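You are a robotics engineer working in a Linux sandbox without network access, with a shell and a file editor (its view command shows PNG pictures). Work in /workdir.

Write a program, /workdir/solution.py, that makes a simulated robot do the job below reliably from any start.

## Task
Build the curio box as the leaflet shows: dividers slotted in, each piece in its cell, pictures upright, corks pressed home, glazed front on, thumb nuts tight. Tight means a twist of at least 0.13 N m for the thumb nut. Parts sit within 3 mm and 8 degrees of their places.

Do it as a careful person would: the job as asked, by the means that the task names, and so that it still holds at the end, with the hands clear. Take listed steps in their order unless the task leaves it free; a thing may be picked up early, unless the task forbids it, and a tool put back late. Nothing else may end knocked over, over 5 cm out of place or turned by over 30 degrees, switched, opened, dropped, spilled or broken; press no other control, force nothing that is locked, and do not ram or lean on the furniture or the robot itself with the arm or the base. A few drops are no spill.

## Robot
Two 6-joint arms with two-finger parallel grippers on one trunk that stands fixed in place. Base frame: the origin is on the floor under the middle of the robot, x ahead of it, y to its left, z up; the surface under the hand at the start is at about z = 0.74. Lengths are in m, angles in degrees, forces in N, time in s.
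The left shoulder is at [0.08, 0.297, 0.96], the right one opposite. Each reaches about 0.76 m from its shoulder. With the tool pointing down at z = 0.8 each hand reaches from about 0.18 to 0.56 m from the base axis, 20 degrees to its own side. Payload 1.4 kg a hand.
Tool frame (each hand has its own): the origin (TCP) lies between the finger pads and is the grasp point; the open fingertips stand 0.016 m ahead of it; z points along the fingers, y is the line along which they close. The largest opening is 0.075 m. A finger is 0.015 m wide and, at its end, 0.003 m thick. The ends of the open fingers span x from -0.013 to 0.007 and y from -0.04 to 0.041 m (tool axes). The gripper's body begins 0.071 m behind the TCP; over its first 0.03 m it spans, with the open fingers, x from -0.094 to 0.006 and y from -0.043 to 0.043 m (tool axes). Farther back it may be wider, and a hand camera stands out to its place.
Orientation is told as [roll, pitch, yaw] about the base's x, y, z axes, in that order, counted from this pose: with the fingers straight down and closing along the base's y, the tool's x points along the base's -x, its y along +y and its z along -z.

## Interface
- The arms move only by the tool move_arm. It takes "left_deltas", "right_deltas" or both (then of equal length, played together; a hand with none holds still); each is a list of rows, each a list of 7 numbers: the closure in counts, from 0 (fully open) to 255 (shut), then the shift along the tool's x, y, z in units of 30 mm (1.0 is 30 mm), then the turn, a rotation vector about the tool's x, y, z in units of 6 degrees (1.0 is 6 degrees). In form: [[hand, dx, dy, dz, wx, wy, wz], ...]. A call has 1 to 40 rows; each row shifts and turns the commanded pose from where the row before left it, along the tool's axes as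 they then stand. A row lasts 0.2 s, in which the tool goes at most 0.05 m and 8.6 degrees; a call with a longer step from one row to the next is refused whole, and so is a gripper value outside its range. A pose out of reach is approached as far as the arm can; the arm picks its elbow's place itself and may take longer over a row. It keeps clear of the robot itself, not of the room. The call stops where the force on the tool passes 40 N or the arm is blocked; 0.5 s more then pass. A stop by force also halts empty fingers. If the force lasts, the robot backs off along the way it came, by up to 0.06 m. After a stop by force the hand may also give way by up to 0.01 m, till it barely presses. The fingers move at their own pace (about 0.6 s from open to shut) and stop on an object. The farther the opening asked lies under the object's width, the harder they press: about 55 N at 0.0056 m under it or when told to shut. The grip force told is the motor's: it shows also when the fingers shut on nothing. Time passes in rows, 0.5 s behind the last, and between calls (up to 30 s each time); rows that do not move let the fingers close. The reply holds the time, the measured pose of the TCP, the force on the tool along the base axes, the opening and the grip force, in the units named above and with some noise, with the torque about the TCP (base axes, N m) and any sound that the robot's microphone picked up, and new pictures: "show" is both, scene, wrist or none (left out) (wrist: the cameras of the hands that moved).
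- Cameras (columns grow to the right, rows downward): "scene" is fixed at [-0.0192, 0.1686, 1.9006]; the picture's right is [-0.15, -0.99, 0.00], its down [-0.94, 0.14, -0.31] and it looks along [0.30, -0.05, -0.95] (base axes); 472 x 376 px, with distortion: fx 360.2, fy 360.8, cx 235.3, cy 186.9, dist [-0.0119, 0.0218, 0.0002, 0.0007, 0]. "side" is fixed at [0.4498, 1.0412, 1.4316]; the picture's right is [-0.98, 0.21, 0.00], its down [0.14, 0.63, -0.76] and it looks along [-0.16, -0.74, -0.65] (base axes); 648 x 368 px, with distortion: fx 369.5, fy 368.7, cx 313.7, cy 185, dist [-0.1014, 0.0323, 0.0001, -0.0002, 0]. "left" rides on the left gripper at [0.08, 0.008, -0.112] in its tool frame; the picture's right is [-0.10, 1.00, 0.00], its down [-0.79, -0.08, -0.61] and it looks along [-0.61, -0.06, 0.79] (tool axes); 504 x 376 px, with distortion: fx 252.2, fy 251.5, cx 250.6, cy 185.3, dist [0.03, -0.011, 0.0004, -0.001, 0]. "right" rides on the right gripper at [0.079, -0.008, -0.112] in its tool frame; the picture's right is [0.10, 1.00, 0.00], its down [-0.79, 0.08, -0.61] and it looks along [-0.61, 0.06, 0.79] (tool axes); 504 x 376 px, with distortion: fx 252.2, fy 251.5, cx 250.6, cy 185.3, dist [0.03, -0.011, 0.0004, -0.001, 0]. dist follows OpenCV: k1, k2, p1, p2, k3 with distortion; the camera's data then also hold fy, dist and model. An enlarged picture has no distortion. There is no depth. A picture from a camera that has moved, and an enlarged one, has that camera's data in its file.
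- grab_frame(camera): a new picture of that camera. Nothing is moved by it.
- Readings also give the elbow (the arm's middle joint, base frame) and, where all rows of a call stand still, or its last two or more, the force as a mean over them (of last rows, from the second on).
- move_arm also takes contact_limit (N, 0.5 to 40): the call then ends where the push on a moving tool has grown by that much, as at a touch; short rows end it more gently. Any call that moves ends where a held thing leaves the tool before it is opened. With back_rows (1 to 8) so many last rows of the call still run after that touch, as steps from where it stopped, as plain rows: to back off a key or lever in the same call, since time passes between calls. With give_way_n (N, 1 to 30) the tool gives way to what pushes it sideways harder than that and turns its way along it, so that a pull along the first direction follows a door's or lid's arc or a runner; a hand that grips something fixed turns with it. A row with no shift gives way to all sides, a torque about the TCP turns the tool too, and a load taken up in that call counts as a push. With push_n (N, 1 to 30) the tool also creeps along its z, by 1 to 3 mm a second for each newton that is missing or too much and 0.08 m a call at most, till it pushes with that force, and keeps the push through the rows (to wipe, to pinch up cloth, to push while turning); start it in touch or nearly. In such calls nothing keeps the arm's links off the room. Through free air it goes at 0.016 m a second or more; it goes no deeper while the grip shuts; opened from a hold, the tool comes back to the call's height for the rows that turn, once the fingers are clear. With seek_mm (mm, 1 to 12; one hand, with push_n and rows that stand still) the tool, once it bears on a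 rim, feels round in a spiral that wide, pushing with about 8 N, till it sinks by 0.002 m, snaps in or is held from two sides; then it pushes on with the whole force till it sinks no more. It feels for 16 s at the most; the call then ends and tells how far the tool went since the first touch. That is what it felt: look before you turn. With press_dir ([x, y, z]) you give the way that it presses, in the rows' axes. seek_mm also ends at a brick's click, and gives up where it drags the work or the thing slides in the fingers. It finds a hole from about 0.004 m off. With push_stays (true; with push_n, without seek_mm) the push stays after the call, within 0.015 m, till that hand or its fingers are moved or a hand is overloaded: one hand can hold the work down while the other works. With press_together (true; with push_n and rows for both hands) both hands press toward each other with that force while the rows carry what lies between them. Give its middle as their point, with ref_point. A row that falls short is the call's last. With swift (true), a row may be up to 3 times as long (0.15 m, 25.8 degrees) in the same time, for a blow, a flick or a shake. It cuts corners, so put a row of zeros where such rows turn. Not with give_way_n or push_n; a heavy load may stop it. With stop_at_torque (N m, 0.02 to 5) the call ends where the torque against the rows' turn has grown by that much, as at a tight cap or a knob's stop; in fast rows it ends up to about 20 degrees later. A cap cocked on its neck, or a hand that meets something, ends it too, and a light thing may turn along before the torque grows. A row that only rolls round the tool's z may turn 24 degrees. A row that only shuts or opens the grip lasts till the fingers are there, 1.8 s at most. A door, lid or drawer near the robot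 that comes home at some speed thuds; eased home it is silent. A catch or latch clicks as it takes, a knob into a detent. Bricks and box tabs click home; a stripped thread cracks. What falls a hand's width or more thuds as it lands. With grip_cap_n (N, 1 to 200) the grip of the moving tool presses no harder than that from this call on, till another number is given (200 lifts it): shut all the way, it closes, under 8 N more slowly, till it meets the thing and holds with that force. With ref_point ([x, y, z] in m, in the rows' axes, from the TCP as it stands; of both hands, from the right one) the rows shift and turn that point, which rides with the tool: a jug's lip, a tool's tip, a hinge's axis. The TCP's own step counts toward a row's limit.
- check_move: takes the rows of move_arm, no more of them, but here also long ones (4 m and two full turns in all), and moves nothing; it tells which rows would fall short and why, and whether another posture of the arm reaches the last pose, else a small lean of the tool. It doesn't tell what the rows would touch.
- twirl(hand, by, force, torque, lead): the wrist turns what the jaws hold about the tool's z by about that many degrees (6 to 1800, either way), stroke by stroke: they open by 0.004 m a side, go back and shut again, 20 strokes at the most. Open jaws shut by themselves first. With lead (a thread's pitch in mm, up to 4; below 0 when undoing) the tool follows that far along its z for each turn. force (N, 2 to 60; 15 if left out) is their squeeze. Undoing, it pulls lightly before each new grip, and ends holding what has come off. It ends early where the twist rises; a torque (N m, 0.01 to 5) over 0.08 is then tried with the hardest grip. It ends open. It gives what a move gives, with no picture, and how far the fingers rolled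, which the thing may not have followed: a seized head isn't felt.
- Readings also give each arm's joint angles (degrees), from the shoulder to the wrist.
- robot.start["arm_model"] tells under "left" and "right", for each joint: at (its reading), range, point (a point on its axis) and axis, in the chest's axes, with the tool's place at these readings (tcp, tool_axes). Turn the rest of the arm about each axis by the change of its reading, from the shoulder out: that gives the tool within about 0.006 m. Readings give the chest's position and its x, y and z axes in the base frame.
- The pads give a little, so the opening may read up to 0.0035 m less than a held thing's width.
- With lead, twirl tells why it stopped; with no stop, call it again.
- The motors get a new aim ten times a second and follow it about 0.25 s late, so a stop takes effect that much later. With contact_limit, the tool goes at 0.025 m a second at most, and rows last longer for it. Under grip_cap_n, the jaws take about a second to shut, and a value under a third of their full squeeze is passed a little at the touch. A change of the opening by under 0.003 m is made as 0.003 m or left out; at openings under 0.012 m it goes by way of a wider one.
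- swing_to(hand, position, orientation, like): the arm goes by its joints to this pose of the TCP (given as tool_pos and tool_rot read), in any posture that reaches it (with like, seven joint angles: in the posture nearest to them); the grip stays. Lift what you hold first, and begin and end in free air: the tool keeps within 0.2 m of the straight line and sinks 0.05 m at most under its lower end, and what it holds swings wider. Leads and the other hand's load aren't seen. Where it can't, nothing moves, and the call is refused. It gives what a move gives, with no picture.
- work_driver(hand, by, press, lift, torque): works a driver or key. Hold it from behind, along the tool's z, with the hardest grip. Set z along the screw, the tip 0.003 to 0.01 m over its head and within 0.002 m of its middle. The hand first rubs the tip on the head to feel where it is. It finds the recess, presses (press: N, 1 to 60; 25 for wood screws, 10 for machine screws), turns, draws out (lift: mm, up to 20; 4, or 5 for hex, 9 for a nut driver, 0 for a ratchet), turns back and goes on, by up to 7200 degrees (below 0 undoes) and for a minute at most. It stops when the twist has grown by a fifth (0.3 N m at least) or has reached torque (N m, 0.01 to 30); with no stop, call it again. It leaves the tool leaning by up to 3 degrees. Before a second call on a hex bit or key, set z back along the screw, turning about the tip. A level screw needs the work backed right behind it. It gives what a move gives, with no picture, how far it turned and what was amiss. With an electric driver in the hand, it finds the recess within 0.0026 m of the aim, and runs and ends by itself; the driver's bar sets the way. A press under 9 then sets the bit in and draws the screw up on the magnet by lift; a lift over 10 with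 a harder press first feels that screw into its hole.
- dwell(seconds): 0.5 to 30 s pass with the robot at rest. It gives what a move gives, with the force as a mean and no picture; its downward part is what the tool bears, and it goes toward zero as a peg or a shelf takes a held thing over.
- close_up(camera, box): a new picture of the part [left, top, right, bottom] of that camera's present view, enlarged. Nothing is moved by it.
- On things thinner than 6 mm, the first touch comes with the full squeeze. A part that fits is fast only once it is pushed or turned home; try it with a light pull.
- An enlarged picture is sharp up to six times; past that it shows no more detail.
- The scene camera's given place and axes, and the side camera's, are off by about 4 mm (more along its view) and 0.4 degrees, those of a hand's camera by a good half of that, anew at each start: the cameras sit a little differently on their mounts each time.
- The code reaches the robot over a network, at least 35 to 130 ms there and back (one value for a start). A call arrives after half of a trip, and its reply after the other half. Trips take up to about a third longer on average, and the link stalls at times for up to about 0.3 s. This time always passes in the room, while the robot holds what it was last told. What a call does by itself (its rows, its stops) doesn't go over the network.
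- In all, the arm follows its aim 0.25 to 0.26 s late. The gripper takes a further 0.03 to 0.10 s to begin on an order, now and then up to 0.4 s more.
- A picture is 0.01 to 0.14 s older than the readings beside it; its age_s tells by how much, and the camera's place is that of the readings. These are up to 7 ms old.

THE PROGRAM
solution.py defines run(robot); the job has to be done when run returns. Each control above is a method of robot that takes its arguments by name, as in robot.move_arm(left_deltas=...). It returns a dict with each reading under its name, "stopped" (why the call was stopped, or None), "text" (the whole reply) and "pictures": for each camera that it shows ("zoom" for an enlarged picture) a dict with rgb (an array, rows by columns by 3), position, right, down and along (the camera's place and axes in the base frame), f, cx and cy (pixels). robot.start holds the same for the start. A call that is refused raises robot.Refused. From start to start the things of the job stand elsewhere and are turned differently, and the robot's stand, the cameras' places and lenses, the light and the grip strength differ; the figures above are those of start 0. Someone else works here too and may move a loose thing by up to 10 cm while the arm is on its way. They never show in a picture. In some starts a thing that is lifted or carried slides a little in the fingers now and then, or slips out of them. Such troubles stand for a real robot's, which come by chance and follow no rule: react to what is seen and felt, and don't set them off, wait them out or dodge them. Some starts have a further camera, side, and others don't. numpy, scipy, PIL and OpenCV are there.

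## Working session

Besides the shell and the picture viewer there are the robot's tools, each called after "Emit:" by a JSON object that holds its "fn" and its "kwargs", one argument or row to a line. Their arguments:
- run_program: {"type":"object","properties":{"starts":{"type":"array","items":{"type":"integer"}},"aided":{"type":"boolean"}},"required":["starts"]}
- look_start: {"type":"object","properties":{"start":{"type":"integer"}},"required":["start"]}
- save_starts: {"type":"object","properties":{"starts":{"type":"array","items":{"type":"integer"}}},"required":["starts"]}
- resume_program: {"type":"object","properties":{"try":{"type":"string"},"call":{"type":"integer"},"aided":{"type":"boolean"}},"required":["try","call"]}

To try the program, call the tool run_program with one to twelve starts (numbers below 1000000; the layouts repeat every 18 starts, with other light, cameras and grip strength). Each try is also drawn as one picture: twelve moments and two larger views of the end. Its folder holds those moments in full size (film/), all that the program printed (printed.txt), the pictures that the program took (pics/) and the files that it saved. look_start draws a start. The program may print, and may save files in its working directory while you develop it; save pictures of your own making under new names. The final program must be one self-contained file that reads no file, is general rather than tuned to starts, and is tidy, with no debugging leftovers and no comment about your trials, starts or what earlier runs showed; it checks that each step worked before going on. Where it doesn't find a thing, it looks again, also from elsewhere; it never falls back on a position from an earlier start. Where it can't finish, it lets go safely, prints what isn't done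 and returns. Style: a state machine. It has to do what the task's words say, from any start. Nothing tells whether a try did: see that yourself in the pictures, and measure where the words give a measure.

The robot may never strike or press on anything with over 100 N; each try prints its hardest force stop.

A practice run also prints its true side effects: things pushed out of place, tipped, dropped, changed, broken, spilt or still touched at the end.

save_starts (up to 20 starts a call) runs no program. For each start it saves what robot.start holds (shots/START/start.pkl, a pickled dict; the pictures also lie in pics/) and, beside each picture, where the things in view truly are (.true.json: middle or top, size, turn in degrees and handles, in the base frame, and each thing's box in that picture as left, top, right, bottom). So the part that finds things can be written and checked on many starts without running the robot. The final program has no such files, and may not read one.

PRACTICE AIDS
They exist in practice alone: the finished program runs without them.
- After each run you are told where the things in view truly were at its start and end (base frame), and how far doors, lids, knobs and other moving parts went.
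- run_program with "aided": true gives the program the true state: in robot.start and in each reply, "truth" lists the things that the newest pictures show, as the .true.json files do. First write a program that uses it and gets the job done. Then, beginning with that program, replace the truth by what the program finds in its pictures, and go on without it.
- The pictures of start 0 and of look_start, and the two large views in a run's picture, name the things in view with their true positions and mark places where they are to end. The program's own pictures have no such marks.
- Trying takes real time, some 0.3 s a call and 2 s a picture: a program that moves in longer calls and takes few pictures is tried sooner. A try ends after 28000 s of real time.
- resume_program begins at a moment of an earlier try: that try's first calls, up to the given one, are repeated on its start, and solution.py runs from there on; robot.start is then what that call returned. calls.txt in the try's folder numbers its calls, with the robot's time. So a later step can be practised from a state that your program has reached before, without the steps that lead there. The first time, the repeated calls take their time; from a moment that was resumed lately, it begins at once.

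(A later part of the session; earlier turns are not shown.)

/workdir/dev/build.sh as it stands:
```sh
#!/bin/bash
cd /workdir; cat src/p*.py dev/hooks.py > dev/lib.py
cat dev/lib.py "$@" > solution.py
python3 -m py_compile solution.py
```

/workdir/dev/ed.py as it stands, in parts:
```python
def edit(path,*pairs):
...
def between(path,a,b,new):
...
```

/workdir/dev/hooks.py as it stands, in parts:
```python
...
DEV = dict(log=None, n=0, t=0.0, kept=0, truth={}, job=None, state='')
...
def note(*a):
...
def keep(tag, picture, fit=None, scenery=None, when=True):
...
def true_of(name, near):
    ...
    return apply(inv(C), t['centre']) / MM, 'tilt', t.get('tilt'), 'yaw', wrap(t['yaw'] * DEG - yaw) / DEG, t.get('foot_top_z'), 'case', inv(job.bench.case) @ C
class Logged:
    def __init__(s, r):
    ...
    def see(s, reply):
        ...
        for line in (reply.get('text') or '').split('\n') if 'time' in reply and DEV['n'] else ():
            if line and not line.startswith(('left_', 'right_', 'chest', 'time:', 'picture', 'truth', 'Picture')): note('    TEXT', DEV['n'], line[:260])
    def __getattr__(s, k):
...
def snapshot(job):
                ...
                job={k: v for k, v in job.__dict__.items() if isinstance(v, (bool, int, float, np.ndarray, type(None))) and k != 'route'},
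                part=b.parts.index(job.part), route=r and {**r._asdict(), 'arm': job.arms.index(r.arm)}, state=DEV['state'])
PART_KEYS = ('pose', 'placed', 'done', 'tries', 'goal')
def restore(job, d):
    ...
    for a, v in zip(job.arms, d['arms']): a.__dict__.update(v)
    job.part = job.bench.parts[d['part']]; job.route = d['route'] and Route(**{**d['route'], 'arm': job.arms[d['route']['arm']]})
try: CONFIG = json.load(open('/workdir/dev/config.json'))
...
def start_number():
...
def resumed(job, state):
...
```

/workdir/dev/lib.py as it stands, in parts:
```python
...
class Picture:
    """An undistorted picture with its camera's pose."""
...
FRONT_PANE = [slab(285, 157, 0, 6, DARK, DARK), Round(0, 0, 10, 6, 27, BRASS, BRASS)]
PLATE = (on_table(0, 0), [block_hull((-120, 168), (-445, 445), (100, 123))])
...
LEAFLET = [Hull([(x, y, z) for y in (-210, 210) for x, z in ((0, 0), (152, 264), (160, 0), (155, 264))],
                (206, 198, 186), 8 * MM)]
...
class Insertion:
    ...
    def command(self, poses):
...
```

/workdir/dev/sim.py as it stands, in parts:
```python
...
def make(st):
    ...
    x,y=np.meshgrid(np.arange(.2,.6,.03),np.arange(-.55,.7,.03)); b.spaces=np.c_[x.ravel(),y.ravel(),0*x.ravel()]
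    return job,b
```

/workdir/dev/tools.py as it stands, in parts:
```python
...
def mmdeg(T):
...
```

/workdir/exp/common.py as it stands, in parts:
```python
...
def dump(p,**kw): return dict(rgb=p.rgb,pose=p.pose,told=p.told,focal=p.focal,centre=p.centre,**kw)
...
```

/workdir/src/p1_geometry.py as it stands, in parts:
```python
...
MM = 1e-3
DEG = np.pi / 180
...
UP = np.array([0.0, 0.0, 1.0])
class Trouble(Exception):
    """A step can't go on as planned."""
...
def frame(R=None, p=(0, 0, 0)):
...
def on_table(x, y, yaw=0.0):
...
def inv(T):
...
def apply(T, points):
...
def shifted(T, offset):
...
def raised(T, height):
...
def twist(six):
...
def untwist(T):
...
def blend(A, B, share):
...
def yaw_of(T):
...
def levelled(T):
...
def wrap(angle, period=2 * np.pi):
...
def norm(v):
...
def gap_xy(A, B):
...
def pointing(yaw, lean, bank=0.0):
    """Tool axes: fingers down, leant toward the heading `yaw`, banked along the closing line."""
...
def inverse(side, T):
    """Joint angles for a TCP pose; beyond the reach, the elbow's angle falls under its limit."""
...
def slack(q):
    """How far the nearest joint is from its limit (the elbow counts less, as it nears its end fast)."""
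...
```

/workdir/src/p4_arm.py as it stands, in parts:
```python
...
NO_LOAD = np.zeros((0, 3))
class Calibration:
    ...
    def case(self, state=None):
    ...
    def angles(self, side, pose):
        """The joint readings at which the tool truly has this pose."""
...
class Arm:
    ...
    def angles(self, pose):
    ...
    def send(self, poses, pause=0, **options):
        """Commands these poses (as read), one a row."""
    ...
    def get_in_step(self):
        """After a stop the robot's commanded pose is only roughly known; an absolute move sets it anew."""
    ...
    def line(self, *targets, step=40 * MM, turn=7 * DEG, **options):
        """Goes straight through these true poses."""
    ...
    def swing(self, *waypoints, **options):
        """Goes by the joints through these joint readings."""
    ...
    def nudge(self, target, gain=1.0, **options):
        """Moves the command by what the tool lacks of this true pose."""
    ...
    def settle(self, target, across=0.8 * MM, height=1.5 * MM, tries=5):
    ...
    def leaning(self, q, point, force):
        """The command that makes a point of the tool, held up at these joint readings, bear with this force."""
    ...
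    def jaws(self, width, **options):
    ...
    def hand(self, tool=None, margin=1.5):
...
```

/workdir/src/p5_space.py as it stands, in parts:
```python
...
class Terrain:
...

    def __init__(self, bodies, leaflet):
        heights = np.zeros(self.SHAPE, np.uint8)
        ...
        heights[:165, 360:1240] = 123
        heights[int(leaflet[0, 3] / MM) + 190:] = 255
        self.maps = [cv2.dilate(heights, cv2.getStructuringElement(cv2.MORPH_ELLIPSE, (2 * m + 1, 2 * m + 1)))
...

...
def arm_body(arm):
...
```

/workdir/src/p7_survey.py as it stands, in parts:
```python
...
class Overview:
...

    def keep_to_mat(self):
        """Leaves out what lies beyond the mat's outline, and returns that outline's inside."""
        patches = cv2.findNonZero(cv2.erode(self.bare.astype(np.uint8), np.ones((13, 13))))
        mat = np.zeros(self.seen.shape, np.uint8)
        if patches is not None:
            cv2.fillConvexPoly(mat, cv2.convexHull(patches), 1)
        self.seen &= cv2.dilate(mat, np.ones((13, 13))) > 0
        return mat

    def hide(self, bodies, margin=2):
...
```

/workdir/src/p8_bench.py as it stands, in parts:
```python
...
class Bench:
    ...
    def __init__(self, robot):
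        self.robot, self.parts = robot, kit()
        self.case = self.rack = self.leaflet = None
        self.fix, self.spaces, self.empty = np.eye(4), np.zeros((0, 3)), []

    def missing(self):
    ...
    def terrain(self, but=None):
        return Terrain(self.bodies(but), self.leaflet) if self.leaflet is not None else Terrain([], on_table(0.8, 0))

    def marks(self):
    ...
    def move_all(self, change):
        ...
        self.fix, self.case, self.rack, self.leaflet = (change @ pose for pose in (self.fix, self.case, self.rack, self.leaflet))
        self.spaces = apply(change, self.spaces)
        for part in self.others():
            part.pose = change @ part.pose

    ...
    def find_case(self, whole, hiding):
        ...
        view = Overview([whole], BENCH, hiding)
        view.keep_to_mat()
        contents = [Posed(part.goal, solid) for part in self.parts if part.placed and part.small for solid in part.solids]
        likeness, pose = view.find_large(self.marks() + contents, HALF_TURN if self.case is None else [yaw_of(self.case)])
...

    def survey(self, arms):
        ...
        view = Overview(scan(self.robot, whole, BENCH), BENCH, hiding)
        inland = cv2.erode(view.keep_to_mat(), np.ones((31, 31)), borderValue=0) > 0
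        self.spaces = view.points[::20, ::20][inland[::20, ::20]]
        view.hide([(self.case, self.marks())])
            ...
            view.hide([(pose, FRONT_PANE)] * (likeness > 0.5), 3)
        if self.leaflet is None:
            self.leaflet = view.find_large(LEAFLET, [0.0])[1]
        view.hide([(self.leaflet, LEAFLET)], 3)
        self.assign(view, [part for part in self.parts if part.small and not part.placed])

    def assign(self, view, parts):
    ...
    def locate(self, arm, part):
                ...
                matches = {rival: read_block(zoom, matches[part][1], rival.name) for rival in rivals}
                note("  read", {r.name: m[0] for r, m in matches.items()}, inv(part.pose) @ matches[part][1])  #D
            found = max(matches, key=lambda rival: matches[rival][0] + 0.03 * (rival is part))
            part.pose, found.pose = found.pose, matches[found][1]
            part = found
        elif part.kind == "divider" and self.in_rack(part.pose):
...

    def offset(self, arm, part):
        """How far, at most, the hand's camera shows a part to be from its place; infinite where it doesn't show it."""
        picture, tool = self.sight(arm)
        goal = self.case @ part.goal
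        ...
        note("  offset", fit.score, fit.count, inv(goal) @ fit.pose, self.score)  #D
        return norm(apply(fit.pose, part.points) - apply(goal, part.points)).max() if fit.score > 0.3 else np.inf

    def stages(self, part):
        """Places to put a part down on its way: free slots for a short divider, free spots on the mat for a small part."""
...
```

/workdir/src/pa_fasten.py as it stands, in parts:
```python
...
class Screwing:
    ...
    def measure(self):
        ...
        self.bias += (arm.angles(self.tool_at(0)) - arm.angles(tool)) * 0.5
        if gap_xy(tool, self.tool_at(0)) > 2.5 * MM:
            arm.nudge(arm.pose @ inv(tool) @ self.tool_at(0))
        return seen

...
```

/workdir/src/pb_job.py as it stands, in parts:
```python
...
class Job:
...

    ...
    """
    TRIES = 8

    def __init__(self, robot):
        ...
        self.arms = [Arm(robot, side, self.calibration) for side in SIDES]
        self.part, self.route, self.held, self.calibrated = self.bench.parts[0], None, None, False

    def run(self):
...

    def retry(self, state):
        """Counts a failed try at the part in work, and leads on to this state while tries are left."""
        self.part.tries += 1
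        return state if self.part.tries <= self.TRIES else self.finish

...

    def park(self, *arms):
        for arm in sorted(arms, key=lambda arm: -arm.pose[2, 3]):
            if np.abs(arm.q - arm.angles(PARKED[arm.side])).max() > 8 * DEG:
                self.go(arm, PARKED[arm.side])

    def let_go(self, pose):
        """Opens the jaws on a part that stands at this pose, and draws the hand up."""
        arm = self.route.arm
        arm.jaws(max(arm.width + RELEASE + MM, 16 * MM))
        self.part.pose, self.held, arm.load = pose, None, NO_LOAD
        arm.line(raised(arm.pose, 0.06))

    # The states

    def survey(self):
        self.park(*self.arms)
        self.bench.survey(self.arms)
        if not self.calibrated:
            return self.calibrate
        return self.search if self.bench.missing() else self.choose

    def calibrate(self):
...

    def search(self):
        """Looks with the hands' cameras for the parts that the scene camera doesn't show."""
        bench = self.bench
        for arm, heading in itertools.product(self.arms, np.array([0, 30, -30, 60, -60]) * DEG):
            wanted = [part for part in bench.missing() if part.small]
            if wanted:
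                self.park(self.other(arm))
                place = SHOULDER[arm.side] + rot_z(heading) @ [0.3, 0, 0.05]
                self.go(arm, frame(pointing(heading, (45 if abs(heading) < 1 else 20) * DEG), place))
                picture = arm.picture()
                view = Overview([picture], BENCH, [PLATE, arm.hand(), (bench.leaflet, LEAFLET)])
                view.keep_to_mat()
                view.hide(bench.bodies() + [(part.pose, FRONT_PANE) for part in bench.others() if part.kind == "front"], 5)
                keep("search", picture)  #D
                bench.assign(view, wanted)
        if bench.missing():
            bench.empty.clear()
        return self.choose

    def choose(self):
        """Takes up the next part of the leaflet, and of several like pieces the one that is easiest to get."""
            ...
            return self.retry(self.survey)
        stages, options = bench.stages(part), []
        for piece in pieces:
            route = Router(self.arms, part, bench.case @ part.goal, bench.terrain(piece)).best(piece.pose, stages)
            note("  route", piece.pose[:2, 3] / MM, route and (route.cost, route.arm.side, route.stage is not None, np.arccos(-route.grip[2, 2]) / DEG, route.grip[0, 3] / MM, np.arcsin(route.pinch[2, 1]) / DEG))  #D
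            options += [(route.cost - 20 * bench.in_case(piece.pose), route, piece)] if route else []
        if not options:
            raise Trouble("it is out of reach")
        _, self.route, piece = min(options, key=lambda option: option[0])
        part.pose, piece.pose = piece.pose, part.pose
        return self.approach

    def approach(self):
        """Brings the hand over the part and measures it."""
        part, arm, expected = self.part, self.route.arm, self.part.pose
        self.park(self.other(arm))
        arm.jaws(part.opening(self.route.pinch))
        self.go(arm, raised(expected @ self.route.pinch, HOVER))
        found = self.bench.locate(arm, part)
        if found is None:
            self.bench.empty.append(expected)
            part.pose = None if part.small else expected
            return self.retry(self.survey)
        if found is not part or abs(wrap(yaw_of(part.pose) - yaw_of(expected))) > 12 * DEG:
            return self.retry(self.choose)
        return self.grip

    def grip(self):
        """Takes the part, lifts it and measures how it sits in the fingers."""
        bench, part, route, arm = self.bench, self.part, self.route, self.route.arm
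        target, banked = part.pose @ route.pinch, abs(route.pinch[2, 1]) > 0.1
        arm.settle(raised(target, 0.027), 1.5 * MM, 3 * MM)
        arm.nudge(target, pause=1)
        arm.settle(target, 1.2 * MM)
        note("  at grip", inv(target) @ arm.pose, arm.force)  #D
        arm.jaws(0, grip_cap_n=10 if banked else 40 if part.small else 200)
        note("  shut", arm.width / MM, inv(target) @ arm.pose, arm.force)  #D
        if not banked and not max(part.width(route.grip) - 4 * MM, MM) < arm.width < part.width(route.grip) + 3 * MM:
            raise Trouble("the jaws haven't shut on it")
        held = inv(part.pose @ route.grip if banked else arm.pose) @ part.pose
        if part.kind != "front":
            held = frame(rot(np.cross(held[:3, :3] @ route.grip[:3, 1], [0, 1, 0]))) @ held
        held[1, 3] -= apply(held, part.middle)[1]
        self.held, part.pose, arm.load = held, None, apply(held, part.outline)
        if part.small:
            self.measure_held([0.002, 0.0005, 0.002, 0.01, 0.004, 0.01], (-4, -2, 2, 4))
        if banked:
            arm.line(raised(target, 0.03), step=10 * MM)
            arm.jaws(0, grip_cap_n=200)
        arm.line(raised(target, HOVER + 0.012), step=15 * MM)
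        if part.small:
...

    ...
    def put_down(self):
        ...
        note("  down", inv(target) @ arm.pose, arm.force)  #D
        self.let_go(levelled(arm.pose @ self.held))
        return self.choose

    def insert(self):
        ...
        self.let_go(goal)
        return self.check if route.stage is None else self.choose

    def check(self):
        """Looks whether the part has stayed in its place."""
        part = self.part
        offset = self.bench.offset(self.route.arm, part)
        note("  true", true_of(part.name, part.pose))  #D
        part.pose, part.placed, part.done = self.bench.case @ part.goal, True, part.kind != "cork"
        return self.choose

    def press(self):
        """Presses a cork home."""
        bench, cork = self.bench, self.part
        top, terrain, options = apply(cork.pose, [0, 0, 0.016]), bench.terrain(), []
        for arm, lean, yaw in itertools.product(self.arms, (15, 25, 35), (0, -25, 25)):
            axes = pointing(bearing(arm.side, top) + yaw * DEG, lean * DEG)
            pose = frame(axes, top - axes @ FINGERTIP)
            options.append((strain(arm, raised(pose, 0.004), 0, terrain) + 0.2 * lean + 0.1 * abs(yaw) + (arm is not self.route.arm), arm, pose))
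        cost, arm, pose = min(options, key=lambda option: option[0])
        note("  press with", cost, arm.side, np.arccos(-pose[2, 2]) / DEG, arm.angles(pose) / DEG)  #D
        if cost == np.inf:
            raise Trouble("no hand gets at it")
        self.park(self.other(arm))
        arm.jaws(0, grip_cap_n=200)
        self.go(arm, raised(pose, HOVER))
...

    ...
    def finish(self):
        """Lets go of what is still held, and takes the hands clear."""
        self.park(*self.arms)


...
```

```bash
cd /workdir; cat > /tmp/e2.py <<'EOF'
import sys; sys.path.insert(0,'dev'); from ed import *
edit('pa_fasten.py','''        if gap_xy(tool, self.tool_at(0)) > 2.5 * MM:
            arm.nudge(arm.pose @ inv(tool) @ self.tool_at(0))
''','''        lack = inv(tool) @ self.tool_at(0)
        bench.follow_case(arm, tool, 0.3)
        if norm(lack[:3, 3]) > 3 * MM:
            arm.nudge(arm.pose @ lack)
''')
edit('p7_survey.py','''    def keep_to_mat(self):
        """Leaves out what lies beyond the mat's outline, and returns that outline's inside."""
        patches = cv2.findNonZero(cv2.erode(self.bare.astype(np.uint8), np.ones((13, 13))))
        mat = np.zeros(self.seen.shape, np.uint8)
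        if patches is not None:
            cv2.fillConvexPoly(mat, cv2.convexHull(patches), 1)
        self.seen &= cv2.dilate(mat, np.ones((13, 13))) > 0
        return mat
''','''    def outline(self):
        """Points around the mat."""
        patches = np.argwhere(cv2.erode(self.bare.astype(np.uint8), np.ones((13, 13))))
        if len(patches) < 100:
            raise Trouble("the mat isn't seen")
        return self.points[tuple(cv2.convexHull(patches.astype(np.int32))[:, 0].T)]

    def keep_to(self, outline):
        """Leaves out what lies beyond an outline, and returns its inside."""
        inside = cv2.fillConvexPoly(np.zeros(self.seen.shape, np.uint8), self.cell(outline)[:, ::-1].astype(np.int32), 1)
        self.seen &= cv2.dilate(inside, np.ones((13, 13))) > 0
        return inside
''')
edit('p8_bench.py','''        view.keep_to_mat()
        contents''','''        view.keep_to(view.outline())
        contents''',
'''        inland = cv2.erode(view.keep_to_mat(), np.ones((31, 31)), borderValue=0) > 0
''','''        self.mat = view.outline()
        inland = cv2.erode(view.keep_to(self.mat), np.ones((21, 21)), borderValue=0) > 0
''',
'''        self.case = self.rack = self.leaflet = None
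        self.fix, self.spaces, self.empty = np.eye(4), np.zeros((0, 3)), []
''','''        self.case = self.rack = self.leaflet = self.mat = self.spaces = self.unseen = None
        self.fix, self.empty = np.eye(4), []
''',
'''        view.hide([(self.leaflet, LEAFLET)], 3)
''','''        view.hide([(self.leaflet, LEAFLET)], 3)
        self.unseen = view.points[::10, ::10][(inland & ~view.seen)[::10, ::10]]
''',
'''                note("  read", {r.name: m[0] for r, m in matches.items()}, inv(part.pose) @ matches[part][1])  #D
''','''                note("  read", {r.name: m[0] for r, m in matches.items()}, inv(part.pose) @ matches[part][1])  #D
                if max(likeness for likeness, _ in matches.values()) < 0.5:
                    return None
''',
'''        """How far, at most, the hand's camera shows a part to be from its place; infinite where it doesn't show it."""
''','''        """Where the hand's camera shows a part that should be in its place; None where it doesn't show it there."""
''','''    def offset(self, arm, part):''','''    def in_place(self, arm, part):''',
'''        return norm(apply(fit.pose, part.points) - apply(goal, part.points)).max() if fit.score > 0.3 else np.inf
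''','''        return fit.pose if fit.score > 0.3 else None
''',
'''    def stages(self, part):''','''    def blind_spots(self):
        """Groups of points on the free mat that the scene camera hasn't shown, the largest first."""
        terrain = self.terrain()
        points, groups = np.array([point for point in self.unseen if terrain.clearance(point[None] - 8 * MM * UP, 4)]), []
        while len(points) > 3:
            near = norm(points[:, None] - points) < 0.09
            near = near[near.sum(1).argmax()]
            groups.append(points[near][::1 + near.sum() // 12])
            points = points[~near]
        return groups

    def stages(self, part):''')
between('pb_job.py','    def park(self','    # The states','''    def park(self, *arms):
        for arm in sorted(arms, key=lambda arm: -arm.pose[2, 3]):
            if np.abs(arm.q - arm.angles(PARKED[arm.side])).max() > 8 * DEG:
                self.go(arm, PARKED[arm.side])
            if not arm.in_step:
                arm.get_in_step()

    def look_from(self, arm, pose):
        self.park(self.other(arm))
        arm.jaws(0.075)
        self.go(arm, pose)

    def let_go(self, pose):
        """Opens the jaws on a part that stands at this pose, and draws the hand up."""
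        arm = self.route.arm
        arm.send([blend(arm.command, arm.reading, 0.7)])
        arm.jaws(max(arm.width + RELEASE + MM, 16 * MM))
        self.part.pose, self.held, arm.load = pose, None, NO_LOAD
        arm.line(raised(arm.pose, 0.06))

''')
between('pb_job.py','    def search(self','    def choose','''    def search(self):
        """Looks with the hands' cameras for the parts that the scene camera doesn't show."""
        bench = self.bench
        for points in bench.blind_spots():
            wanted = [part for part in bench.missing() if part.small]
            for arm, pose in viewpoints(self.arms, points, bench.terrain())[:1] if wanted else ():
                self.look_from(arm, pose)
                picture = arm.picture()
                area = points[:, :2].mean(0) + np.array([[-0.15], [0.15]])
                view = Overview([picture], area, [PLATE, arm.hand(), (bench.leaflet, LEAFLET)])
                view.keep_to(bench.mat)
                view.hide(bench.bodies() + [(part.pose, FRONT_PANE) for part in bench.others() if part.kind == "front"], 3)
                note("  search", points.mean(0) / MM, len(points))  #D
                keep("search", picture)  #D
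                bench.assign(view, wanted)
        if bench.missing():
            bench.empty.clear()
        return self.choose

''')
between('pb_job.py','        stages, options = bench.stages','    def grip(self','''        stages, options = bench.stages(part), []
        for piece in pieces:
            router = Router(self.arms, part, bench.case @ part.goal, bench.terrain(piece))
            route = router.best(piece.pose, stages)
            note("  route", piece.pose[:2, 3] / MM, route and (route.cost, route.arm.side, route.stage is not None, np.arccos(-route.grip[2, 2]) / DEG, route.grip[0, 3] / MM, np.arcsin(route.pinch[2, 1]) / DEG))  #D
            if route is None and part.small and not options:
                route = plan_drag(self.arms, part, piece.pose, router)
                note("  drag", route and (route.cost, route.way / MM, np.arccos(-route.touch[2, 2]) / DEG, route.touch[:3, 3] / MM))  #D
            if route:
                options.append((route.cost - 20 * bench.in_case(piece.pose) + 50 * isinstance(route, Drag), route, piece))
        if not options:
            print(f"{part.name}: it is out of reach")
            return self.retry(self.survey, 3)
        _, self.route, piece = min(options, key=lambda option: option[0])
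        part.pose, piece.pose = piece.pose, part.pose
        return self.approach

    def approach(self):
        """Brings the hand over the part and measures it."""
        part, route, arm, expected = self.part, self.route, self.route.arm, self.part.pose
        pulling = isinstance(route, Drag)
        self.park(self.other(arm))
        arm.jaws(0 if pulling else part.opening(route.pinch), grip_cap_n=200)
        self.go(arm, raised(expected @ route.touch, 0.07) if pulling else raised(expected @ route.pinch, HOVER))
        found = self.bench.locate(arm, part)
        if found is None:
            self.bench.empty.append(expected)
            part.pose = None if part.small else expected
            return self.retry(self.survey)
        if found is not part or abs(wrap(yaw_of(part.pose) - yaw_of(expected))) > 12 * DEG:
            return self.retry(self.choose)
        return self.drag if pulling else self.grip

    def drag(self):
        """Draws a far part nearer, with a light touch on its far edge."""
        part, arm, way = self.part, self.route.arm, self.route.way
        start = part.pose @ self.route.touch
        note("  true", true_at(part.name, part.pose, self.robot))  #D
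        arm.line(raised(start, 0.02))
        arm.settle(raised(start, 0.008), MM, 2 * MM)
        bias = inverse(arm.side, arm.command) - arm.q
        note("  at drag", inv(start) @ arm.pose, bias / DEG, arm.force)  #D
        press = CONFIG.get("press", {}).get(start_number(), 3)
        arm.send([arm.leaning(arm.angles(start), FINGERTIP, -UP * force) for force in np.linspace(0, press, 5)], pause=2)
        note("  touch", (arm.pose[:3, 3] - start[:3, 3]) / MM, arm.force, true_at(part.name, part.pose, self.robot))  #D
        before = arm.pose
        for share in np.arange(1, 4) / 3:
            arm.send([arm.leaning(arm.angles(shifted(start, way * s)), FINGERTIP, -UP * press) for s in np.linspace(share - 1 / 3, share, 5)[1:]])
            note("  pulled", (arm.pose[:3, 3] - start[:3, 3]) / MM, arm.force, true_at(part.name, part.pose, self.robot))  #D
            keep("pull", arm.picture())  #D
        part.pose = levelled(shifted(part.pose, arm.pose[:3, 3] - before[:3, 3]))
        arm.line(raised(arm.pose, 0.01), raised(arm.pose, 0.06), step=15 * MM)
        note("  dragged", true_at(part.name, part.pose, self.robot))  #D
        return self.retry(self.choose)

''')
between('pb_job.py','        arm.jaws(0, grip_cap_n=10 if banked','        held = inv(part.pose @ route.grip','''        mode = CONFIG.get("pinch", {}).get(start_number(), [6, "cap", 6])
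        if banked: note("  rack truth", true_rack(self.robot))  #D
        if banked and mode[1] == "ask":
            arm.jaws(mode[2] * MM)
        else:
            arm.jaws(0, grip_cap_n=mode[2] if banked else 40 if part.small else 200)
        note("  shut", arm.width / MM, arm.reply[arm.side + "_finger_force"], inv(target) @ arm.pose, arm.force)  #D
        if banked: note("  rack truth", true_rack(self.robot))  #D
        if not banked and not max(part.width(route.grip) - 4 * MM, MM) < arm.width < part.width(route.grip) + 3 * MM:
            raise Trouble("the jaws haven't shut on it")
''')
edit('pb_job.py','''            arm.line(raised(target, 0.03), step=10 * MM)
            arm.jaws(0, grip_cap_n=200)
''','''            for height in (0.004, 0.008, 0.013, 0.02):
                arm.nudge(raised(target, height))
                note("  lift", (arm.pose[:3, 3] - target[:3, 3]) / MM, arm.width / MM, arm.reply[arm.side + "_finger_force"], arm.force, true_rack(self.robot))  #D
            arm.jaws(0, grip_cap_n=200)
            note("  firm", arm.width / MM, true_rack(self.robot))  #D
''',
'''    def retry(self, state):
        """Counts a failed try at the part in work, and leads on to this state while tries are left."""
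        self.part.tries += 1
''','''    def retry(self, state, count=1):
        """Counts a try at the part in work, and leads on to this state while tries are left."""
        self.part.tries += count
''','TRIES = 8','TRIES = 10',
'''        self.let_go(levelled(arm.pose @ self.held))
        return self.choose
''','''        self.let_go(levelled(arm.pose @ self.held))
        return self.retry(self.choose)
''',
'''        return self.check if route.stage is None else self.choose
''','''        return self.check if route.stage is None else self.retry(self.choose)
''',
'''        self.held, part.pose, arm.load = held, None, apply(held, part.outline)
''','''        self.held, self.origin, part.pose, arm.load = held, target, None, apply(held, part.outline)
''',
'''        self.part, self.route, self.held, self.calibrated = self.bench.parts[0], None, None, False
''','''        self.part, self.route, self.held, self.origin, self.calibrated = self.bench.parts[0], None, None, None, False
''',
'''        """Lets go of what is still held, and takes the hands clear."""
''','''        """Puts back what is still held, and takes the hands clear."""
        if self.held is not None:
            self.go(self.route.arm, raised(self.origin, HOVER))
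            self.route.arm.settle(raised(self.origin, 0.015))
            self.route.arm.settle(self.origin, 1.5 * MM, tries=3)
            self.let_go(self.route.arm.pose @ self.held)
''')
between('pb_job.py','    def check(self','    def press(self','''    def check(self):
        """Looks whether the part has stayed in its place, from a second side if it doesn't seem so."""
        bench, part = self.bench, self.part
        goal = bench.case @ part.goal

        def home(pose):
            return pose is not None and norm(apply(pose, part.points) - apply(goal, part.points)).max() < 3.5 * MM

        pose = bench.in_place(self.route.arm, part)
        note("  true", true_of(part.name, part.pose))  #D
        if not home(pose):
            top = apply(goal, part.points[part.points[:, 2] > part.points[:, 2].max() - MM])
            for arm, stand in viewpoints(self.arms, raised(np.eye(4), 0.003)[:3, 3] + top, bench.terrain())[:1]:
                self.look_from(arm, stand)
                pose = bench.in_place(arm, part)
        if not home(pose):
            part.pose = pose
            raise Trouble("it isn't in its place")
        part.pose, part.placed, part.done = goal, True, part.kind != "cork"
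        return self.choose

''')
edit('/workdir/dev/hooks.py',"'truth', 'Picture')):","'truth', 'Picture', 'stops so far')) and 'allow a turn' not in line:",
"route=r and {**r._asdict(), 'arm': job.arms.index(r.arm)}","route=r and {**r._asdict(), 'arm': job.arms.index(r.arm)}",
"d['route'] and Route(**","d['route'] and (Drag if 'touch' in d['route'] else Route)(**",
'class Logged:','''def true_at(name, near, robot):
    robot.grab_frame(camera=DEV['job'].route.arm.side); kind = name.split()[-1]; first = name.split()[0]
    out = [t for key, things in DEV['truth'].items() if kind in key and first in key for t in things]
    if not out: return None
    t = min(out, key=lambda t: norm(np.array(t['centre'][:2]) - near[:2, 3])); return np.array(t['centre']) / MM, t.get('tilt'), t['yaw']
def true_rack(robot):
    robot.grab_frame(camera=DEV['job'].route.arm.side)
    return [(np.array(t['centre']) / MM - [0, 0, 740], t.get('tilt')) for key, things in DEV['truth'].items() if 'divider' in key or 'rack' in key for t in things if t['centre'][1] < -.05]
class Logged:''')
EOF
python3 /tmp/e2.py; cat > exp/e20.py <<'EOF'

def run(robot):
    robot=Logged(robot); job=Job(robot)
    if start_number() not in ('6','13'): return job.run()
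    resumed(job,None); A=job.arms[start_number()=='6']; s=1 if A.side=='left' else -1; job.park(job.other(A)); out=[]
    A.swing(inverse(A.side,frame(pointing(0,10*DEG),[.36,s*.3,.9]))); A.jaws(.04)
    def rows(*P):
        R=[]; last=A.command
        for T in P: d=untwist(inv(last)@T); R.append([A.closure,*map(float,d[:3]/.03),*map(float,d[3:]/(6*DEG))]); last=T
        return R
    for y,yaw,lean,z in itertools.product((.3,.1,-.05,-.15,.48),(0,-40,40,-80,80),(0,20,-15),(.76,.80,.85)):
        b=bearing(A.side,[.25,s*y]); R=pointing(b+yaw*DEG,lean*DEG); a=frame(R,[.36,s*y,z]); e=frame(R,[.12,s*y,z])
        if slack(inverse(A.side,a))<2*DEG or len(out)%2 and np.random.rand()<.4: continue
        t=robot.r.check_move(**{A.side+'_deltas':rows(a,e)})['text']; out.append((a,e,t)); note(y,yaw,lean,z,t[:200].replace('\n',' '))
    pickle.dump(out,open('guard.pkl','wb'))
    for k in range(3):
        A.line(frame(pointing(0,10*DEG),[.36+.03*k,s*.3,.95])); note('lag',inv(A.command)@A.reading)
        A.get_in_step(); note('swung',inv(A.command)@A.reading,DEV['t'])
        A.line(frame(pointing(0,10*DEG),[.36,s*.3,.9])); note('lag',inv(A.command)@A.reading)
    A.command=A.command@twist([.01,.01,0,0,.05,0]); A.line(frame(pointing(0,10*DEG),[.36,s*.3,.95])); note('off',inv(A.command)@A.reading)
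    A.get_in_step(); A.line(frame(pointing(0,10*DEG),[.36,s*.3,.9])); note('lag',inv(A.command)@A.reading)
EOF
cat > dev/config.json <<'EOF'
{"pinch": {"1":[6,"cap",6],"9":[6,"cap",10],"3":[8,"ask",2.5],"5":[6,"ask",2.5],"12":[5,"cap",10],"16":[8,"cap",4],"17":[7,"ask",2.0],"7":[7,"cap",6]},
 "only": {"all":["divider"],"5":["divider","green jar"],"12":["divider","bee"],"16":["divider","bee","blue jar"],"17":["divider","watch"],"4":["divider","bee"]},
 "press": {"5":3,"12":3,"16":4,"17":2.5}, "until": 620}
EOF
dev/build.sh exp/e20.py; python3 dev/names.py; cat > dev/t50.py <<'EOF'
from sim import *
for st,name in ((4,'bee block'),(5,'green jar'),(12,'bee block'),(16,'blue jar'),(16,'bee block'),(17,'watch block'),(7,'thumb nut')):
    job,b=make(st)
    for p in b.parts[:4]: p.pose=b.case@p.goal; p.placed=True
    p=max((p for p in b.parts if p.name==name and p.pose is not None),key=lambda p:p.pose[0,3]); t=time.time()
    d=plan_drag(job.arms,p,p.pose,Router(job.arms,p,b.case@p.goal,b.terrain(p)))
    print(st,name,d and (round(d.cost,1),d.way/MM,np.arccos(-d.touch[2,2])/DEG,d.touch[:3,3]/MM,d.arm.angles(p.pose@d.touch)/DEG),time.time()-t)
EOF
cd dev; python3 t50.py
```

```text
unused local centres gravity_torques
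unused local weights gravity_torques
unused local outward gravity_torques
unused local on_top hit
unused local sections finger_models
unused local sign finger_models
unused local last swing
unused local here leaning
unused local cube arm_body
unused local ahead stroke
unused local middle find_large
unused local pose find_large
unused local view disturbed
unused local view locate
unused local zoom locate
unused local terrain blind_spots
unused local way drag
unused local bench grip
unused local kind true_at
unused local first true_at
unused globals ['run', 'tilt_of']
attrs? ['RUSAGE_SELF', '_asdict', '_replace', 'as_euler', 'as_rotvec', 'check_move', 'equations', 'format_exc', 'from_matrix', 'getrusage', 'grab_frame', 'group', 'lru_cache', 'move_arm', 'process_time', 'query', 'rand', 'ru_maxrss', 'swing_to']
unused methods []
4 bee block (np.float64(28.7), array([-31. ,  16.2,  -0. ]), np.float64(63.0), array([-8.5,  6. , 32.8]), array([ 15.8,  90.5,  29.7,  -4.3,   3. , -88.5])) 0.9780330657958984
5 green jar (np.float64(5.5), array([-69.1, -11.3,  -0. ]), np.float64(58.00000000000001), array([ 5.6, -3.5, 32.9]), array([ 5. , 77.8, 47.5, -4.3, -3.6, 57.8])) 4.05306601524353
12 bee block None 0.06424951553344727
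16 blue jar (np.float64(5.9), array([-69.3,   9.6,  -0. ]), np.float64(58.00000000000001), array([ 5.6,  3.7, 32.9]), array([ -3.7,  78.5,  45.9,  -3.5,   3.6, -57.8])) 4.047187328338623
16 bee block (np.float64(6.0), array([-34.8,  -3.8,  -0. ]), np.float64(63.0), array([ 9.6,  2.5, 35.4]), array([ 10.5,  76.7,  53.6, -14.3,   3.8, -58. ])) 2.1762325763702393
17 watch block (np.float64(25.1), array([-40.7, -56.9,  -0. ]), np.float64(63.0), array([  4.4, -14.3,  32.8]), array([11.4, 86.1, 38.9, -9.2, -2.7, 88.6])) 1.7509808540344238
7 thumb nut (np.float64(6.5), array([-20. ,  -0.8,  -0. ]), np.float64(45.0), array([ 5.2,  3.2, 23.9]), array([ 26.3,  72.8,  50.5,  10.7,   2.8, -57.2])) 2.5302886962890625
```

```bash
cd /workdir/dev; cat > t51.py <<'EOF'
from sim import *
for st in range(18):
    job,b=make(st); whole=Picture(job.robot.start['pictures']['scene']); v=Overview([whole],np.array([[0.12,-0.66],[1.0,0.84]]),[PLATE]+[arm_body(a) for a in job.arms]); o=v.outline()/MM
    print(st,'leaf',mmdeg(b.leaflet)[:2].round(),'mat x',o[:,0].min().round(),o[:,0].max().round(),'y',o[:,1].min().round(),o[:,1].max().round(),'far part',round(max(p.pose[0,3] for p in b.others())/MM),'diff',round(o[:,0].max()-b.leaflet[0,3]/MM))
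EOF
python3 t51.py
```

```text
0 leaf [451. 295.] mat x 162.0 639.0 y -344.0 813.0 far part 587 diff 188
1 leaf [604. 151.] mat x 314.0 795.0 y -567.0 597.0 far part 694 diff 191
2 leaf [483. 200.] mat x 209.0 686.0 y -456.0 364.0 far part 642 diff 203
3 leaf [592.  46.] mat x 312.0 786.0 y -551.0 592.0 far part 723 diff 194
4 leaf [628. 239.] mat x 351.0 827.0 y -408.0 744.0 far part 777 diff 198
5 leaf [601. 127.] mat x 314.0 785.0 y -510.0 634.0 far part 749 diff 183
6 leaf [450. 284.] mat x 165.0 636.0 y -342.0 802.0 far part 594 diff 186
7 leaf [600. 284.] mat x 308.0 783.0 y -344.0 819.0 far part 668 diff 183
8 leaf [546. 125.] mat x 255.0 732.0 y -500.0 655.0 far part 701 diff 186
9 leaf [601. 101.] mat x 308.0 785.0 y -546.0 606.0 far part 665 diff 183
10 leaf [490. 200.] mat x 213.0 684.0 y -471.0 669.0 far part 626 diff 194
11 leaf [490. 206.] mat x 209.0 684.0 y -449.0 700.0 far part 557 diff 194
12 leaf [576. 206.] mat x 305.0 782.0 y -458.0 699.0 far part 750 diff 206
13 leaf [445. 134.] mat x 161.0 632.0 y -498.0 651.0 far part 576 diff 186
14 leaf [538. 128.] mat x 257.0 728.0 y -507.0 579.0 far part 592 diff 189
15 leaf [546. 127.] mat x 261.0 738.0 y -522.0 637.0 far part 672 diff 192
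16 leaf [594. 188.] mat x 318.0 788.0 y -540.0 601.0 far part 753 diff 194
17 leaf [597. 248.] mat x 320.0 795.0 y -458.0 694.0 far part 761 diff 198
```

```bash
cd /workdir; cat > /tmp/e3.py <<'EOF'
import sys; sys.path.insert(0,'dev'); from ed import *
edit('p5_space.py','def __init__(self, bodies, leaflet):','def __init__(self, bodies, leaflet, wall):',
'heights[int(leaflet[0, 3] / MM) + 190:] = 255','heights[int(wall / MM):] = 255')
edit('p8_bench.py','''        return Terrain(self.bodies(but), self.leaflet) if self.leaflet is not None else Terrain([], on_table(0.8, 0))
''','''        if self.leaflet is None:
            return Terrain([], on_table(0.8, 0), 0.9)
        return Terrain(self.bodies(but), self.leaflet, max(self.mat[:, 0].max(), self.leaflet[0, 3] + 0.19) + 0.01)
''','''        self.spaces = apply(change, self.spaces)
''','''        self.mat, self.spaces, self.unseen = (apply(change, points) for points in (self.mat, self.spaces, self.unseen))
''')
edit('/workdir/dev/sim.py',"    return job,b\n","    b.mat=np.array([[b.leaflet[0,3]+.2,0,.74]])\n    return job,b\n")
EOF
python3 /tmp/e3.py; dev/build.sh exp/e20.py; cd dev; python3 t50.py | grep "^12"
```

```text
12 bee block (np.float64(6.2), array([-31. , -16.3,  -0. ]), np.float64(63.0), array([  8.9, -14.4,  35.4]), array([ 12.7,  78.3,  50.1, -12.4,   4.4, -57.7])) 1.9490199089050293
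```

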